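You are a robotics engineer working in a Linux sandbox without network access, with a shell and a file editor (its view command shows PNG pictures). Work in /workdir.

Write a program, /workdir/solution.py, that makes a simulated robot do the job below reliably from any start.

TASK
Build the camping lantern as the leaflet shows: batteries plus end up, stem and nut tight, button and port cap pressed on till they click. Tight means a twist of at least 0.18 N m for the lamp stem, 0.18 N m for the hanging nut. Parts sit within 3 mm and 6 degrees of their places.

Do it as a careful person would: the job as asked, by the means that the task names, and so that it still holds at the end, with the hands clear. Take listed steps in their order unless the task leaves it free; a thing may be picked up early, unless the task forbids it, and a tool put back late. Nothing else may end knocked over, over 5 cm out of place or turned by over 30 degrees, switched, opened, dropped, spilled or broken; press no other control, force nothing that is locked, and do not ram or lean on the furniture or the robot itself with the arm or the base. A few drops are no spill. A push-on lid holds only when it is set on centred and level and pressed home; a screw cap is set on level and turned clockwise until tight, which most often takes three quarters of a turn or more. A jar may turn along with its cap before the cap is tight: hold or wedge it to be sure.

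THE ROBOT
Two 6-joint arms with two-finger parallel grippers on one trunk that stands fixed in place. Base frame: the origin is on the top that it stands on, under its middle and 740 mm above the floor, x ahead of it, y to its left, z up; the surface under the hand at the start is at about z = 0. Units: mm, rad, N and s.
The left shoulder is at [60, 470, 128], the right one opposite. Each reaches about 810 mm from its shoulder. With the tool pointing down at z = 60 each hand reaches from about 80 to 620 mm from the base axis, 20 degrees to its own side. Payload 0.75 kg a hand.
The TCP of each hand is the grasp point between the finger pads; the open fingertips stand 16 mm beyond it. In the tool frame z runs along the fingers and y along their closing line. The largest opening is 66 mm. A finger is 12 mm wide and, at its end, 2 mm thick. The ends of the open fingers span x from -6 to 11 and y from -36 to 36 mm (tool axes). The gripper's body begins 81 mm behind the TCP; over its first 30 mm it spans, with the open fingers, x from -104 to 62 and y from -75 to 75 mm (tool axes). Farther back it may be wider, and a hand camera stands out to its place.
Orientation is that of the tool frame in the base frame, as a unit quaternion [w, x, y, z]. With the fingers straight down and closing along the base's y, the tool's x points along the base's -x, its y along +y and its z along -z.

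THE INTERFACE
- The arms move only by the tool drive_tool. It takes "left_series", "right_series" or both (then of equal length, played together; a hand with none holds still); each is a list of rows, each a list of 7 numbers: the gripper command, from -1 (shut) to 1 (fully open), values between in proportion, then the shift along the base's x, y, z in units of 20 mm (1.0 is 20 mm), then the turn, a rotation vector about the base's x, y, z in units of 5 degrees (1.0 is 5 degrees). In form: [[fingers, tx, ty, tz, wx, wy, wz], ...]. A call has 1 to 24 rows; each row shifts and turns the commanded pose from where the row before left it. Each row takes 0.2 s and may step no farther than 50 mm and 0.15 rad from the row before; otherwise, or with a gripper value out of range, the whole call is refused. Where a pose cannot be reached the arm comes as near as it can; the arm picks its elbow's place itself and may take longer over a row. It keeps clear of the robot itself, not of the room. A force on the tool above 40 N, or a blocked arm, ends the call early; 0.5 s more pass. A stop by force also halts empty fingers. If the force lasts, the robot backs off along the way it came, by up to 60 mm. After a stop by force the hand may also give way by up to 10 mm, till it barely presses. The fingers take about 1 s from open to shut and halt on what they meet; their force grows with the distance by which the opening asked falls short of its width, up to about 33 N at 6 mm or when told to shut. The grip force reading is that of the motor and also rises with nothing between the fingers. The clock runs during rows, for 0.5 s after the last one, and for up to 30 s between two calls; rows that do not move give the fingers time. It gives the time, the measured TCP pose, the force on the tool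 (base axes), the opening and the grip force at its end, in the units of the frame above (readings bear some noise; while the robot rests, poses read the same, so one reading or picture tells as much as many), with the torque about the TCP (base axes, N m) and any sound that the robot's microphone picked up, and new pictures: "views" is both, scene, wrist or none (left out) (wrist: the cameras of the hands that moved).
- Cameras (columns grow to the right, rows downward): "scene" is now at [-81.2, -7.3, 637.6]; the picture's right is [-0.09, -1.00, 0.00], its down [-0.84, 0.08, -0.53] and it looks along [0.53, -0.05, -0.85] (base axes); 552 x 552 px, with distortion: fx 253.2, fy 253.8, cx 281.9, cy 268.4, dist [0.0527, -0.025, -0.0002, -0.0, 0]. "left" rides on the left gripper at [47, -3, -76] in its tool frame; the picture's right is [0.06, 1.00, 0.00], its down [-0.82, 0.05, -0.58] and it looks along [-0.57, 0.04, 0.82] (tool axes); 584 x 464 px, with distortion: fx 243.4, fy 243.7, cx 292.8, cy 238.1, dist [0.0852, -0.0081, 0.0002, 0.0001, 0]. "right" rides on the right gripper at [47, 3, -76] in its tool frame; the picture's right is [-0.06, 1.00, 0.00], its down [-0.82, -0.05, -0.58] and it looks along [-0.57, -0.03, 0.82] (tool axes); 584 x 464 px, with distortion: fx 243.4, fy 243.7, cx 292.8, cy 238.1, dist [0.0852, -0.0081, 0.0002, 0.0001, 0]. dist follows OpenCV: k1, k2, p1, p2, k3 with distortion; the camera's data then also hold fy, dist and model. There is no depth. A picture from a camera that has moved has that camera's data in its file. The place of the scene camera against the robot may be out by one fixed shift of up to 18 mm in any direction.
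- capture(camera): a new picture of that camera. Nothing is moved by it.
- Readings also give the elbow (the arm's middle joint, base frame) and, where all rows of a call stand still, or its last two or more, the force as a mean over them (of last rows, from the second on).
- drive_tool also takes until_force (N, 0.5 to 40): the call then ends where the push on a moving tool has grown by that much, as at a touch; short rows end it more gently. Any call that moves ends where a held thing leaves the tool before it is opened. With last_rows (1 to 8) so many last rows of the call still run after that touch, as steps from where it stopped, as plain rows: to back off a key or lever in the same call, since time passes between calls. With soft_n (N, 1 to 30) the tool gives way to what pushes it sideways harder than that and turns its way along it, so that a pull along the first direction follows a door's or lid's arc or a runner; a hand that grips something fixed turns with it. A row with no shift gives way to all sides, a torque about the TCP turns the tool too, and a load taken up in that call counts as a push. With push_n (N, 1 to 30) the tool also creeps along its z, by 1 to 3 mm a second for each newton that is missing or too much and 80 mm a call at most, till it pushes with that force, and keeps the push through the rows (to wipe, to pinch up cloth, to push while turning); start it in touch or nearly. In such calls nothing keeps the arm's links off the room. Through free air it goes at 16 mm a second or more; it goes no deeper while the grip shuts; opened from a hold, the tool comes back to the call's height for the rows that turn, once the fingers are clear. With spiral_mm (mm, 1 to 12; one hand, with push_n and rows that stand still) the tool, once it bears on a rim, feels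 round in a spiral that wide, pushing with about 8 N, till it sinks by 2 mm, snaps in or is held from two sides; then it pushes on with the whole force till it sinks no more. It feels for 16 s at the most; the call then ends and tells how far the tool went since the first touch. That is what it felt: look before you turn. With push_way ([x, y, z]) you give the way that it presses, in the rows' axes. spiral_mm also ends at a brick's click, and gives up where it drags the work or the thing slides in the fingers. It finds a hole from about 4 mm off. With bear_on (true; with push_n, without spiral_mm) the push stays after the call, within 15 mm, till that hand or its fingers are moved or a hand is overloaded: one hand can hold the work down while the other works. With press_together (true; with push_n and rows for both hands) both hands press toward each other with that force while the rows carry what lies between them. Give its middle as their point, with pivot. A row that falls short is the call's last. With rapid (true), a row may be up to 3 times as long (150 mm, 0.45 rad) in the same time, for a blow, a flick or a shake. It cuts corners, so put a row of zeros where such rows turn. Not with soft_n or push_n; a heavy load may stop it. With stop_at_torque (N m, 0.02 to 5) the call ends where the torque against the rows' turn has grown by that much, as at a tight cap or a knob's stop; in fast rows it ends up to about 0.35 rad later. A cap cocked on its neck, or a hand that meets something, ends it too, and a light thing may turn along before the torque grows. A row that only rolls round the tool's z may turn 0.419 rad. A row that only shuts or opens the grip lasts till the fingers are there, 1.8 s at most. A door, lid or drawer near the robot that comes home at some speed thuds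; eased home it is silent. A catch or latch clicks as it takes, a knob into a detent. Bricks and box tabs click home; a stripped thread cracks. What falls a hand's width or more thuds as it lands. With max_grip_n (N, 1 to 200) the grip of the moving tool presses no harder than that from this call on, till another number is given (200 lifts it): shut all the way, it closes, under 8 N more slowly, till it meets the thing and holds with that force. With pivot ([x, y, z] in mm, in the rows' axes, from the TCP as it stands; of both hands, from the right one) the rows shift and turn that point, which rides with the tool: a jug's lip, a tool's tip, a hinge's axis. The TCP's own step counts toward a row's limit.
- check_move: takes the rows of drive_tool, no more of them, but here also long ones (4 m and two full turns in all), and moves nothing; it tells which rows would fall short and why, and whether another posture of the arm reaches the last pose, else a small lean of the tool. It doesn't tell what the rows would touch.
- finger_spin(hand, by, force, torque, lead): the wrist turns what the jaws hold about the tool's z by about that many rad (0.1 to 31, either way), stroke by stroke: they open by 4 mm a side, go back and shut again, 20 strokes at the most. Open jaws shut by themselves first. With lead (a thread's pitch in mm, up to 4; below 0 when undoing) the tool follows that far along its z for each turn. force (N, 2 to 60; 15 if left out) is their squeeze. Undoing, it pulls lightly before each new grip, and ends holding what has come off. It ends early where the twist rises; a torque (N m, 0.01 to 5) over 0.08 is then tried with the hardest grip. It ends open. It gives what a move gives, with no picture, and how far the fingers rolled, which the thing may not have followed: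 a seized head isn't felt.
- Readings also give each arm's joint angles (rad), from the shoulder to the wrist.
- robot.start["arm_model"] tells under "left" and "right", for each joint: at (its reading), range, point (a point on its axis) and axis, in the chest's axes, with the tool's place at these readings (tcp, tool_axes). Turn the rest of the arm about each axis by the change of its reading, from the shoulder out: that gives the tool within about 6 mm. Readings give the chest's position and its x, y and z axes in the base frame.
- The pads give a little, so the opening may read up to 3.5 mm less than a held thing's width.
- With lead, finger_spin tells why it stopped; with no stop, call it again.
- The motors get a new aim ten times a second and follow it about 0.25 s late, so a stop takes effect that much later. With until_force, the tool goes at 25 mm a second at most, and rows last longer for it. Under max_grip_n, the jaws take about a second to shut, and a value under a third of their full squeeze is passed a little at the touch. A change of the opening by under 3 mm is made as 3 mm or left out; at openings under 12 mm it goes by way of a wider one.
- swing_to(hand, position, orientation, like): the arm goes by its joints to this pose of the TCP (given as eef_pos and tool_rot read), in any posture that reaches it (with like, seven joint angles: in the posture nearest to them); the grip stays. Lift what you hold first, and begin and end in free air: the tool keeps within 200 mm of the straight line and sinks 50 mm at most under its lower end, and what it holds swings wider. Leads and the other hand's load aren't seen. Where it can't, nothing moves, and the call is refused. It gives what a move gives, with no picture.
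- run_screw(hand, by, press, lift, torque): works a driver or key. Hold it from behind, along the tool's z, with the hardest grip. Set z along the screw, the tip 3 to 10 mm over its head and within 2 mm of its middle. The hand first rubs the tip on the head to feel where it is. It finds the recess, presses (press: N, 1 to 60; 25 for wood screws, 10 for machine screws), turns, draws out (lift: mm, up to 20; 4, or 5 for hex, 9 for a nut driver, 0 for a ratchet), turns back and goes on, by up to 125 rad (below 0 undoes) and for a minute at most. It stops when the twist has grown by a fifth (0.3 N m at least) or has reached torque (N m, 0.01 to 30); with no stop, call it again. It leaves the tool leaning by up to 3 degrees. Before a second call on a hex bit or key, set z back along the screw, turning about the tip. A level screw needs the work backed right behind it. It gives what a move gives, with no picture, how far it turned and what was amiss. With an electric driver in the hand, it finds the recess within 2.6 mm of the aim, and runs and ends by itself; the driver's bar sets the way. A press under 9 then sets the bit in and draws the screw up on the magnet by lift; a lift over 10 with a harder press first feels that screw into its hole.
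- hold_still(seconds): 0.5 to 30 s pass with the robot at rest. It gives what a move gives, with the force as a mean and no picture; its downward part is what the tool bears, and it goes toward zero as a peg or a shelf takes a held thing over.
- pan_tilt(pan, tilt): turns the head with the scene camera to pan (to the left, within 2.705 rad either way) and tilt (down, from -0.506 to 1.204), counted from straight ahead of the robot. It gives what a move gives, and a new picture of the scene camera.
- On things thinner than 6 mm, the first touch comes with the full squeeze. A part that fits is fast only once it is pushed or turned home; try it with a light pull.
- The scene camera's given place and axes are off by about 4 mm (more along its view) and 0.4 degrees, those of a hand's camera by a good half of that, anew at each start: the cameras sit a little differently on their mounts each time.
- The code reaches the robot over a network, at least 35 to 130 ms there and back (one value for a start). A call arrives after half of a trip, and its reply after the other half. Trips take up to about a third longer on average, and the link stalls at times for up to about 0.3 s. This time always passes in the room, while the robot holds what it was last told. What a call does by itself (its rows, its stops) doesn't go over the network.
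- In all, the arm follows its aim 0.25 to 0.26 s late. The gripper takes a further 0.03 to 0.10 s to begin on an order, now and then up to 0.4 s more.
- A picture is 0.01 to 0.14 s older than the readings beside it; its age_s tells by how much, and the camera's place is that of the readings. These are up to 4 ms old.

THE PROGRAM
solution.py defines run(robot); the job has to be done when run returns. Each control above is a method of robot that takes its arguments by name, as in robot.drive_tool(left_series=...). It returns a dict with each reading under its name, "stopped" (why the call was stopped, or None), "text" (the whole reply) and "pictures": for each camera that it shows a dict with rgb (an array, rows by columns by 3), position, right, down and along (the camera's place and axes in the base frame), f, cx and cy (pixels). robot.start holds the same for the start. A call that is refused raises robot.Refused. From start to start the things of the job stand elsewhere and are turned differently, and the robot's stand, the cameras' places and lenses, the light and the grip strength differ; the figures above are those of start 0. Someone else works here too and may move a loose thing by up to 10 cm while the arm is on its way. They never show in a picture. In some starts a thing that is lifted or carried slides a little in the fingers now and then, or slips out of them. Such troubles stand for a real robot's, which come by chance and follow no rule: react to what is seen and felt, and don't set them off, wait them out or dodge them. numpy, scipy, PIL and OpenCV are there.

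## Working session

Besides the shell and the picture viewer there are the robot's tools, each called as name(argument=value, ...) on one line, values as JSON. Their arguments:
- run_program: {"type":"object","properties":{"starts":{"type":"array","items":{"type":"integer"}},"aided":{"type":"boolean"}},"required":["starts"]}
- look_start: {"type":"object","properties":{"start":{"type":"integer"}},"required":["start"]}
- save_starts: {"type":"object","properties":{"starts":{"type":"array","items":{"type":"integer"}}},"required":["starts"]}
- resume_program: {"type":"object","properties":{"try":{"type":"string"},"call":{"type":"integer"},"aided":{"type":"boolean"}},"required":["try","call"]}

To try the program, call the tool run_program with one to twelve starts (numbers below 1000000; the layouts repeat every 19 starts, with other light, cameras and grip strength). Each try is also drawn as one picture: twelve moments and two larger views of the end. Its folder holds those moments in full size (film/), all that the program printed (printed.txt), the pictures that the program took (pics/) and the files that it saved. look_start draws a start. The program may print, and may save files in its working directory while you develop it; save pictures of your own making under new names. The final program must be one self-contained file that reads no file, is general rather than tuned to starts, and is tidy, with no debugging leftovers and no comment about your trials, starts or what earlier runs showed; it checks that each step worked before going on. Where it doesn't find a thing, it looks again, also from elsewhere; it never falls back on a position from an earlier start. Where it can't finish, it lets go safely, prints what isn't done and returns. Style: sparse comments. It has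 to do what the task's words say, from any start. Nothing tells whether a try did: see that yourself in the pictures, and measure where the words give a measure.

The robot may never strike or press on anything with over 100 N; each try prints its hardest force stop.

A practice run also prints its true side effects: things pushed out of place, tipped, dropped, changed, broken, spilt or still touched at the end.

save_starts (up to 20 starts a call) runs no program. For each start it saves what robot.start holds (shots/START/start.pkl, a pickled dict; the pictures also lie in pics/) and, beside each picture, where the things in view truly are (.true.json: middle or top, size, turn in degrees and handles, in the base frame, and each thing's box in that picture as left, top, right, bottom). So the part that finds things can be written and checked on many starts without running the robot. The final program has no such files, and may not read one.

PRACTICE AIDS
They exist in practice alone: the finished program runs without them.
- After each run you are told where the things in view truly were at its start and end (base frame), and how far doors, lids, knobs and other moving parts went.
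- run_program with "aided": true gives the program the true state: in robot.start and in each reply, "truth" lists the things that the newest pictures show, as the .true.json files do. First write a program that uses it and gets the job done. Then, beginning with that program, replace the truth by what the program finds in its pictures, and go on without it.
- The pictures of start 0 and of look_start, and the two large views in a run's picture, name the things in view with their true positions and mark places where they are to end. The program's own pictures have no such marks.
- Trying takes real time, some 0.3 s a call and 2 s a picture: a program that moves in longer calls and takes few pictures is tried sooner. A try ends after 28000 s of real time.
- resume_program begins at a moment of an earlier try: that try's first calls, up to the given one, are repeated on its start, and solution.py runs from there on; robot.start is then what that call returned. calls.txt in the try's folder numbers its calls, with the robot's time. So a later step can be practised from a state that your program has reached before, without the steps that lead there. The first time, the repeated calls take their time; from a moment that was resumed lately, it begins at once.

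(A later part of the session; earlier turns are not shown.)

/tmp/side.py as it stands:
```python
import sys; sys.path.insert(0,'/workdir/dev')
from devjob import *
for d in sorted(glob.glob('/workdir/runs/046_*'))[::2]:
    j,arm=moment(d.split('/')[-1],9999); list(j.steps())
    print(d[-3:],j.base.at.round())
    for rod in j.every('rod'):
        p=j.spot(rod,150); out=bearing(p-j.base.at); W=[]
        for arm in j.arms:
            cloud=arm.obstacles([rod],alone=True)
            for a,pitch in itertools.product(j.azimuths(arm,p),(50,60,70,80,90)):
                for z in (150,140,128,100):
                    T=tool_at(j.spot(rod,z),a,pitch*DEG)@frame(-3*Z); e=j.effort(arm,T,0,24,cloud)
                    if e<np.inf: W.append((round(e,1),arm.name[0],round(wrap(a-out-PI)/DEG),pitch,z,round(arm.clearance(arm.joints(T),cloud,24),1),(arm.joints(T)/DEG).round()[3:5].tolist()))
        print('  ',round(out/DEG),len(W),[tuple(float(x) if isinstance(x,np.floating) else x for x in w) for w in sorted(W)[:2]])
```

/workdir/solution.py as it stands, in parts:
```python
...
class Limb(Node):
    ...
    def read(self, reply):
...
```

```bash
cd /workdir; cmp solution.py keep/lantern_057.py && echo same; ls; ls -d */*057* 2>/dev/null | head -20; cat dev/off.py; cat dev/side.py; cat dev/last.py; cat dev/bat.py; cat dev/at.py
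```

```text
same
build.py
dev
keep
pics
runs
shots
solution.py
src
start0
v
keep/lantern_057.py
runs/057_start164
runs/057_start165
runs/057_start166
runs/057_start167
runs/057_start168
runs/057_start169
runs/057_start170
runs/057_start171
runs/057_start172
runs/057_start173
runs/057_start174
runs/057_start175
import numpy as np
def rods(D):
    for s,(b,yaw,cs,R) in D.items():
        a=np.radians(yaw); c=np.mean(cs+[np.array(b)+20*np.array([-np.sin(a),np.cos(a)])],0)
        H=c+54.2*np.array([[np.cos(a+np.pi/4+k*np.pi/2),np.sin(a+np.pi/4+k*np.pi/2)] for k in range(4)])
        print(s,[round(float(np.linalg.norm(H-r,axis=1).min()),1) for r in R])
if __name__=='__main__': rods({
152:((243,26),-18,[(249,44),(249,45),(249,45)],[(274,-4),(201,19),(224,93),(298,69)]),
153:((187,-10),-42,[(200,6),(200,5),(200,5)],[(204,-50),(146,1),(197,59),(255,8)]),
154:((164,-23),-80,[(183,-19),(183,-19),(183,-19)],[(152,-67),(138,12),(214,26),(228,-50)]),
155:((184,17),-95,[(204,16)]*3,[(162,-20),(168,58),(245,51)]),
156:((175,-17),-95,[(195,-19),(195,-18),(195,-18)],[(154,-54),(160,23),(236,17)]),
157:((226,30),-68,[(245,38),(244,38),(244,38)],[(223,-13),(194,59),(266,88)]),
158:((210,-25),83,[(190,-22),(190,-23),(190,-23)],[(233,11),(147,-56),(156,20)]),
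159:((258,27),63,[(240,37),(240,36),(240,36)],[(292,52),(188,19),(224,88)]),
160:((196,-32),31,[(185,-16),(185,-15),(185,-15)],[(238,-28),(133,-3),(198,37)]),
161:((234,39),-57,[(251,50),(250,50),(250,50)],[(240,-3),(197,61),(262,103)]),
162:((171,-11),-117,[(189,-21),(188,-20),(188,-20)],[(137,-37),(172,31),(240,-4)]),
163:((230,37),-88,[(250,38)]*3,[(213,-3),(210,75),(287,77)])})
from dbg import *
import os
def pics(run): return sorted(glob.glob(f'/workdir/runs/{run}/pics/*.png'),key=lambda f:int(os.path.basename(f).split('_')[0]))
def setup(f,c,yaw):
    p=json.load(open(f[:-4]+'.json')); p['rgb']=cv2.imread(f)[...,::-1]
    best=None
    for k in range(14):
        w=World(); rng=np.random.default_rng(k)
        T=camera_frame(p); T=T@nudge(rng.normal(0,1,6)*(6,6,6,.03,.03,.03)*(k>0))
        cam=Camera(w.state,None,T,np.array([12,12,12,.05,.05,.05])); v=View(p,cam)
        # fingers
        lens=np.eye(4); lens[:3,3]=(47,3*(1 if 'right' in f else -1),-76); s=1 if 'left' in f else -1
        lens[:3,:3]=camera_frame(dict(position=[0,0,0],right=[.06*s,1,0],down=[-.82,.05*s,-.58],along=[-.57,.035*s,.82]))[:3,:3]
        tool=T@inv(lens); fin=FINGER_HULL+Y*33
        for q in (fin,fin*MIRROR): v.cover(carry(tool,q),8)
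        b=w.add('base'); b.put(None,upright(*c,0,yaw*DEG),np.zeros(6)); b.found=True; parts=[b]
        for kind in ('cover','hood','button','cap','nut','diffuser','globe'):
            t=w.add(kind); t.put(b,upright(*PINS.get(kind,(0,0)),SEATS[kind][3]),np.array([.3,.3,.7,.005,.005,0])); t.found=t.fitted=True; parts.append(t)
        rods=[]
        for h in ROD_HOLES:
            t=w.add('rod'); t.put(b,upright(*h,20),np.zeros(6)); t.found=t.fitted=True; rods.append(t)
        for t in (parts[:3] if k%2 else parts[2::-1]): w.fit(v,t)
        w.state.loosen(cam.index,np.array([2,2,2,.01,.01,.01]))
        sup=[w.fit(v,t) or 0 for t in parts[:6]]
        if not best or sum(sup[:3])>best[0]: best=(sum(sup[:3]),w,v,rods)
        if best[0]>2.1: break
    return best
def heat(sc):
    im=np.zeros((57,57)); ij=np.round((SWAYS[:,:2]+11.2)/.4).astype(int); im[56-ij[:,0],56-ij[:,1]]=(sc-sc.min())/max(np.ptp(sc),10)
    im=cv2.applyColorMap(cv2.resize((im*255).astype(np.uint8),(85,85)),cv2.COLORMAP_JET); cv2.circle(im,(42,42),19,(255,255,255)); return im
if __name__=='__main__':
    run=sys.argv[1]; x,y,yaw=map(float,sys.argv[2].split(',')); ims=[]
    for group in sys.argv[3:]:
        S=[]
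        for n in group.split(','):
            f=pics(run)[int(n)] if n[0]=='-' else glob.glob(f'/workdir/runs/{run}/pics/{n}_*.png')[0]
            sup,w,v,rods=setup(f,(x,y),yaw); sc=[w.slants(v,r,SWAYS) for r in rods]; S.append(sc)
            im=cv2.resize(overlay(w,v,1,mask=False)[20:,110:470],(340,420)); cv2.putText(im,'%s %.2f'%(os.path.basename(f)[:-4],sup),(4,16),0,.5,(0,255,255),2)
            ims.append(np.vstack([im,np.hstack([heat(s) for s in sc])]))
        sw=SWAYS[np.argmax(np.sum(S,0)-.03*(SWAYS**2).sum(1),1)]
        print(group,[(r.at[:2].round().tolist(),s[:2].round(1).tolist()) for r,s in zip(rods,sw)])
    tile(ims,5)
import sys,glob,cv2,numpy as np,os
run=sys.argv[1]; ks=[int(k) for k in sys.argv[2].split(',')]; ims=[]
for s in sys.argv[3:]:
    fs=sorted(glob.glob(f'/workdir/runs/{run}_start{s}/pics/*.png'),key=lambda f:int(os.path.basename(f).split('_')[0]))
    for k in ks:
        im=cv2.imread(fs[k])[::-1,::-1][20:,110:470].copy(); im=cv2.resize(im,None,fx=.85,fy=.85,interpolation=cv2.INTER_AREA)
        cv2.putText(im,s+' '+os.path.basename(fs[k])[:-4],(4,16),0,.5,(0,255,255),2); ims.append(im)
n=6 if len(ims)>8 else 4
while len(ims)%n: ims.append(ims[0]*0)
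cv2.imwrite('/workdir/v/z.png',np.vstack([np.hstack(ims[i:i+n]) for i in range(0,len(ims),n)]))
from side import *
run=sys.argv[1]; ims=[]
for s in sys.argv[2:]:
    fs=pics(f'{run}_start{s}'); sc=[i for i,f in enumerate(fs) if 'scene' in f]
    print(s,len(sc),*[os.path.basename(fs[i]).split('_')[0] for i in sc])
    def blue(f):
        im=cv2.imread(f).astype(float)[200:]; return ((im[...,0]>1.6*im[...,2]+10)&(im[...,0]>1.15*im[...,1])&(im[...,1]>1.25*im[...,2])&(im[...,0]>70)).sum()
    b=[blue(fs[i]) for i in sc]; k=max(n for n in range(len(sc)) if blue(fs[sc[n]-1])+blue(fs[sc[n]-2])>0 and n<len(sc)-11)
    big=[i for i in range(sc[-12]) if 'scene' not in fs[i] and (lambda im:((im[...,0]>1.8*im[...,2]+10)&(im[...,0]>1.2*im[...,1])&(im[...,1]>1.4*im[...,2])&(im[...,0]>70)).sum())(cv2.imread(fs[i]).astype(float))>1500]
    i=next(i for i in sc if i>big[-1])-2
    im=cv2.imread(fs[i])[::-1,::-1][200:,130:450].copy(); cv2.putText(im,s+' '+os.path.basename(fs[i])[:-4],(4,16),0,.5,(0,255,255),2); ims.append(im)
tile(ims,4)
"""at.py RUN start:n[-k] ... : k pictures before number n"""
from side import *
ims=[]
for a in sys.argv[2:]:
    s,n=a.split(':'); n,k=(n.split('-')+['0'])[:2]; fs=pics(f'{sys.argv[1]}_start{s}')
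    i=min(range(len(fs)),key=lambda i:abs(int(os.path.basename(fs[i]).split('_')[0])-int(n)))-int(k)
    im=cv2.imread(fs[i]); im=im[:440] if 'scene' in fs[i] else im[::-1,::-1][80:,50:534]
    im=cv2.resize(im,(340,270),interpolation=cv2.INTER_AREA); cv2.putText(im,s+' '+os.path.basename(fs[i])[:-4],(4,16),0,.5,(0,255,255),2); ims.append(im)
tile(ims,5)
```

```bash
cd /workdir; ls runs/057_start164; tail -20 runs/057_start164/printed.txt; cd dev; python last.py 057 -1 $(seq 164 175)
```

```text
calls.txt
film
film.png
pics
printed.txt
solution.py
```

View /workdir/v/z.png

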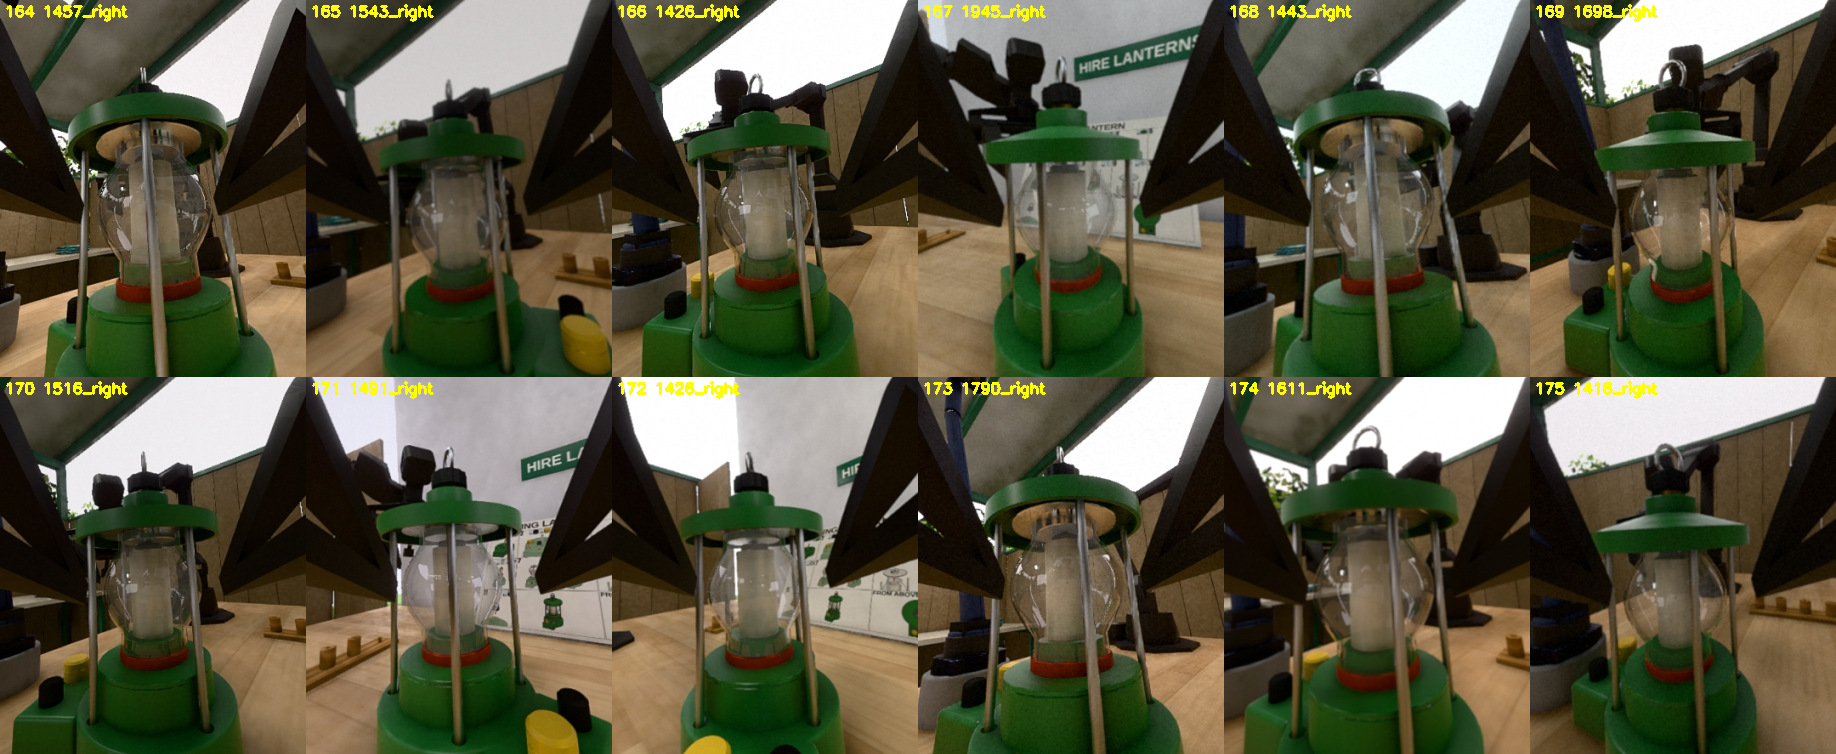

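```bash
cd /workdir/dev; nproc; while read s p; do ( echo "$s $(python side.py 057_start$s $p -4,-3,-2,-1 2>&1 | tail -1)" ) & done <<E
164 251,43,-98
165 248,42,111
166 214,19.7,-70
167 249,39.2,150
168 185.8,60.6,-92
169 187.5,-22.2,-69
170 250,41.6,-62
171 243.7,45.1,-14
172 201,6,-43
173 200,-17.6,-83
174 209.2,19.4,-80
175 176,-21.8,-97
E
wait; python bat.py 057 $(seq 164 175)
```

```text
2
169 -4,-3,-2,-1 [([237.0, -44.0], [1.2, 0.8]), ([210.0, 27.0], [0.4, 0.8]), ([138.0, -0.0], [-0.8, 1.2]), ([165.0, -72.0], [1.6, -0.4])]
171 -4,-3,-2,-1 [([290.0, 73.0], [0.4, 0.4]), ([216.0, 92.0], [1.2, 0.8]), ([197.0, 17.0], [-0.4, 0.0]), ([272.0, -1.0], [0.4, 0.0])]
166 -4,-3,-2,-1 [([263.0, -3.0], [1.2, 0.8]), ([237.0, 69.0], [1.2, -0.4]), ([165.0, 43.0], [-0.8, 0.0]), ([191.0, -29.0], [2.0, -1.6])]
168 -4,-3,-2,-1 [([223.0, 21.0], [1.2, -1.2]), ([225.0, 98.0], [1.6, -0.8]), ([149.0, 100.0], [0.0, -0.8]), ([146.0, 24.0], [0.0, -0.8])]
172 -4,-3,-2,-1 [([255.0, 8.0], [0.4, 0.8]), ([199.0, 60.0], [1.2, 0.4]), ([147.0, 4.0], [-1.6, -1.2]), ([203.0, -48.0], [-0.4, -2.0])]
173 -4,-3,-2,-1 [([243.0, -51.0], [2.4, 0.4]), ([233.0, 25.0], [0.4, 2.0]), ([157.0, 16.0], [0.4, -0.8]), ([167.0, -60.0], [-0.8, -1.2])]
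164 -4,-3,-2,-1 [([284.0, -0.0], [0.4, 0.0]), ([294.0, 76.0], [1.2, -0.8]), ([218.0, 86.0], [-0.8, -0.8]), ([208.0, 10.0], [-1.2, -0.8])]
175 -4,-3,-2,-1 [([209.0, -65.0], [0.8, 0.8]), ([219.0, 12.0], [1.6, -0.4]), ([143.0, 21.0], [0.4, 0.0]), ([133.0, -55.0], [0.8, -1.6])]
167 -4,-3,-2,-1 [([197.0, 25.0], [-4.4, 0.8]), ([263.0, -13.0], [-1.2, -2.0]), ([301.0, 53.0], [0.4, -0.4]), ([235.0, 92.0], [-1.2, -0.4])]
165 -4,-3,-2,-1 [([198.0, 64.0], [-2.0, -0.8]), ([226.0, -8.0], [0.0, -1.2]), ([298.0, 20.0], [1.2, 1.2]), ([270.0, 92.0], [-0.8, 0.0])]
170 -4,-3,-2,-1 [([302.0, 26.0], [0.4, 2.0]), ([266.0, 93.0], [1.2, 0.0]), ([198.0, 57.0], [-0.8, 0.8]), ([234.0, -10.0], [-1.6, 1.2])]
174 -4,-3,-2,-1 [([254.0, -12.0], [1.2, -0.4]), ([240.0, 64.0], [2.0, 0.0]), ([165.0, 50.0], [0.8, -0.8]), ([178.0, -25.0], [-0.4, -1.6])]
164 24 000 008 009 024 032 059 125 184 289 336 388 442 490 614 674 732 804 903 975 1055 1117 1175 1247 1442
165 26 000 007 008 023 038 078 086 111 171 229 289 334 381 433 489 603 660 809 886 951 1054 1149 1226 1282 1349 1526
166 25 000 008 009 024 039 082 110 168 224 276 333 384 429 488 599 653 716 790 874 958 1019 1110 1178 1245 1413
167 37 000 006 007 020 028 073 114 140 195 201 254 308 361 412 463 518 594 595 596 611 612 644 645 795 856 917 995 1095 1180 1260 1422 1487 1503 1579 1754 1870 1935
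168 25 000 008 009 020 035 046 072 134 196 288 333 387 435 485 601 659 753 834 901 996 1070 1135 1195 1260 1429
169 34 000 008 009 017 029 077 116 141 196 338 346 399 484 539 598 656 781 840 841 842 843 844 845 846 904 1041 1108 1175 1230 1302 1379 1448 1518 1686
170 27 000 008 009 024 039 069 074 136 196 250 303 355 408 457 576 631 748 846 904 1020 1107 1176 1238 1303 1338 1339 1504
171 26 000 009 010 018 033 075 103 191 256 278 330 388 438 490 546 658 717 782 856 941 1013 1099 1171 1233 1301 1478
172 23 000 008 009 024 039 106 166 225 269 322 373 420 542 595 660 735 842 965 1022 1105 1166 1234 1413
173 27 000 008 009 024 039 082 111 175 287 336 394 448 499 555 675 734 877 949 1066 1137 1219 1272 1333 1519 1580 1771 1787
174 26 000 008 009 017 032 077 120 149 209 271 324 378 429 480 535 649 704 765 837 922 989 1102 1180 1347 1418 1596
175 25 000 008 009 024 039 067 129 187 246 298 356 407 463 583 594 652 717 793 878 948 1015 1093 1163 1226 1404
```

View /workdir/v/z.png

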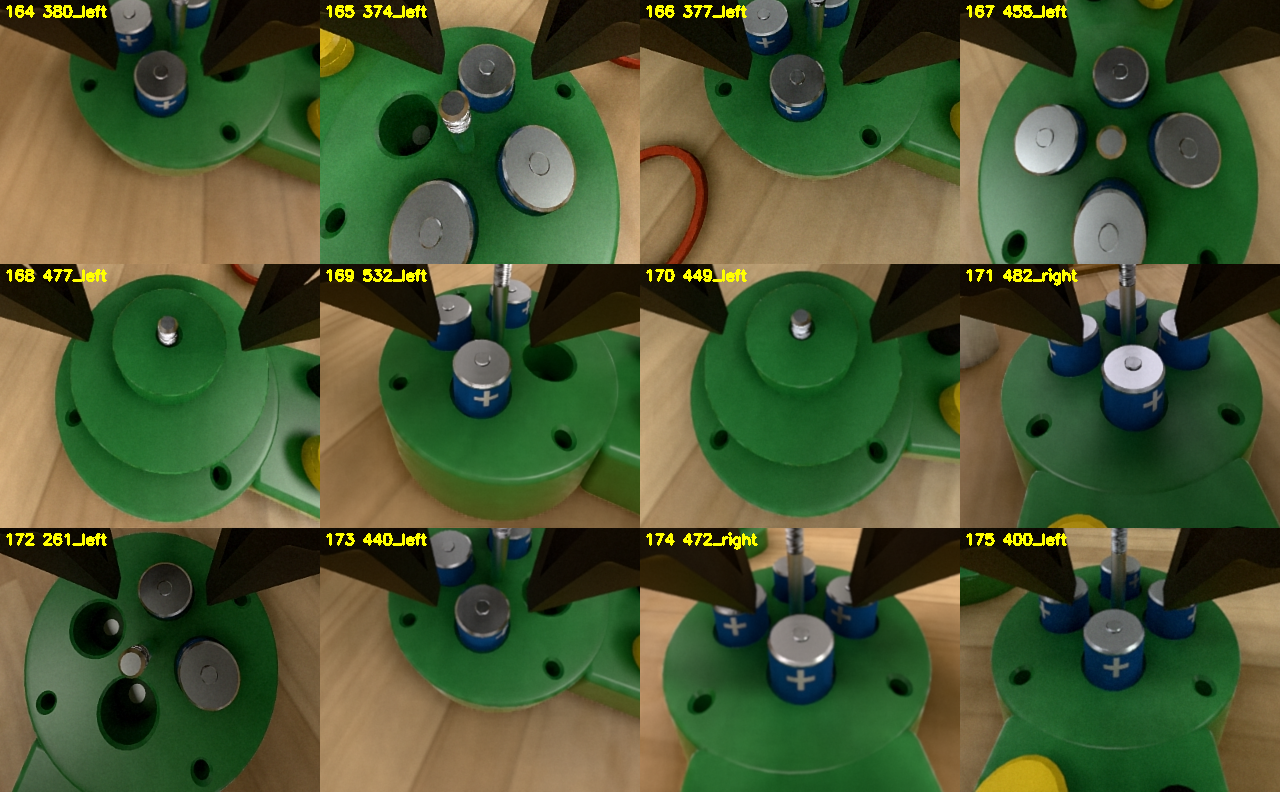

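```bash
cd /workdir/dev; python at.py 057 164:442-2 165:433-2 166:429-2 167:463-2 168:435-2 169:598-2 170:408-2 171:490-2 172:373-2 173:499-2 174:480-2 175:407-2; for s in $(seq 164 175); do echo "== $s"; cat ../runs/057_start$s/printed.txt; done; grep -c "" ../runs/057_start164/calls.txt; grep -i -m5 "click" ../runs/057_start164/calls.txt; head -5 ../runs/057_start164/calls.txt
```

```text
== 164
== 165
Trying again because the seal is not where it was.
== 166
== 167
Trying again because the cap is not where it was.
Trying again because the stem fell off.
Trying again because the stem had to be moved.
Trying again because the hood slipped in the fingers.
Trying again because a rod may still lean.
Trying again because a rod may still lean.
== 168
Trying again because the base is not where it was.
== 169
Trying again because the battery is not where it was.
Trying again because the globe does not go on.
== 170
Trying again because the button is not where it was.
Trying again because the nut had to be moved.
== 171
Trying again because the cap did not click.
== 172
== 173
Trying again because the rod is not in its hole.
== 174
== 175
Trying again because the seal is not where it was.
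1399
1 1.0 s drive_tool
2 2.3 s drive_tool
3 5.8 s drive_tool
4 11.3 s drive_tool
5 12.9 s drive_tool
```

View /workdir/v/z.png

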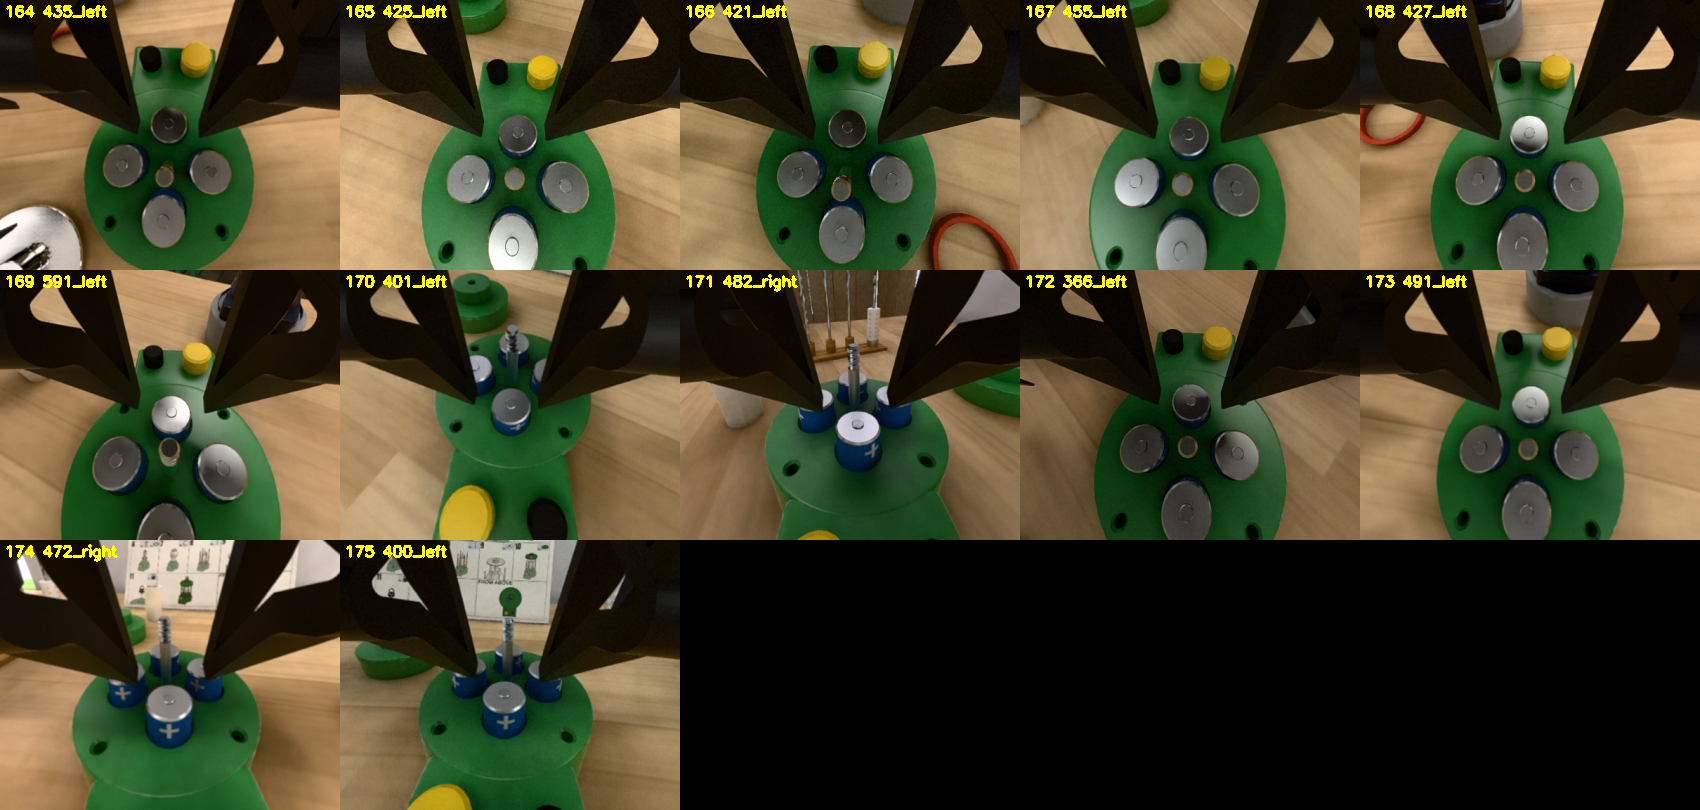

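```bash
cd /workdir; for s in $(seq 164 175); do cmp solution.py runs/057_start$s/solution.py || echo differs $s; done; python -c "import ast;t=ast.parse(open('solution.py').read());print([n.name for n in t.body if getattr(n,'name','')=='run'])"; grep -nE "^(import|from) " solution.py; grep -nE "\bopen\(|imread|imwrite|pickle|json|truth|np\.(load|save)" solution.py; grep -n "print(" solution.py; grep -n "#" solution.py | head -40
```

```text
['run']
6:import contextlib
7:import copy
8:import itertools
10:import cv2
11:import numpy as np
12:from numpy.linalg import inv, norm
13:from scipy.spatial import ConvexHull, cKDTree
14:from scipy.spatial.transform import Rotation
2091:        print(f'The {thing.kind} was pressed three times, but no click was heard.')
2205:                print(f'Trying again because {trouble}.')
2240:        print(f"Stopped because {trouble}. Not done: {', '.join(left)}.")
2244:        print(f'The hands could not be cleared away: {trouble}.')
29:# ---------------------------------------------------------------- geometry
91:# ---------------------------------------------------------------- kinematics
124:# ---------------------------------------------------------------- shapes
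173:        self.belly = belly  # radius, height and half-axis of the outer and inner bulge of a glass
174:        self.plain = plain  # nothing shows within the silhouette
312:# ---------------------------------------------------------------- pictures
327:        self.range = np.zeros(self.rgb.shape[:2], np.float32)  # how far the sight is free
469:# ---------------------------------------------------------------- estimation
660:        core = Z if slender else 1  # the width of a shiny rod tells nothing of its distance
853:# ---------------------------------------------------------------- arms
872:KEEP_OUT = np.vstack([PEDESTALS] + [circle(52, z, -z / 3, 0, 20)[0] for z in range(60, 400, 20)])  # the robot lets no hand in
880:PAD = np.array([2.5, 0, 8])  # the middle of a grip in the tool frame
1215:# ---------------------------------------------------------------- looking
1380:# ---------------------------------------------------------------- handling
1382:GRIPS = {  # height on the thing when it stands and when it lies, width there, squeeze
1388:LENGTHS = {'battery': 50, 'button': 18, 'cap': 16, 'nut': 46}  # of what can be gripped by its ends
1469:        if thing.lies or thing.floor:  # the jaws turn it square
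1551:            pull = unit(T[:3, 3] - thing.at) * (thing is self.base)  # best borne by a pad, not by friction
1712:# ---------------------------------------------------------------- building
1714:SEATS = {  # heights of a part's foot: clear of what it goes on, where fits begin, as far as it is lowered, and home
1723:SWAYS = np.array([p for p in grid(*[np.arange(-11.2, 11.3, 0.4)] * 2, [0]) if norm(p) < 11.5])  # of a rod's top in its hole
1805:        force = 27 if thing.kind == 'globe' else 7  # the globe drives the seal home
1806:        gentle = thing.kind == 'rod' or thing.kind in ('reflector', 'hood', 'nut') and self.failures < 3  # rods tip at any jolt
1832:            for turn in (0.15, -0.15, 0) * (thing.kind == 'hood'):  # this sweeps leaning rods under its rim
1837:            return fit - 2.5 > thing.at[2] > DECK * (thing.kind in PINS)  # a cap that seems lower has slid in the fingers
1848:        if abs(arm.pose()[2, 2]) < 0.6:  # the readings of a level hand are less true
1865:            for aside in (0, *4 * level(np.arange(4) * PI / 2), 0, 0):  # rocking it levels the seal
2047:        needed = 0.75 * (slipped and thing.kind == 'battery')  # an empty well has much the same outline
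```

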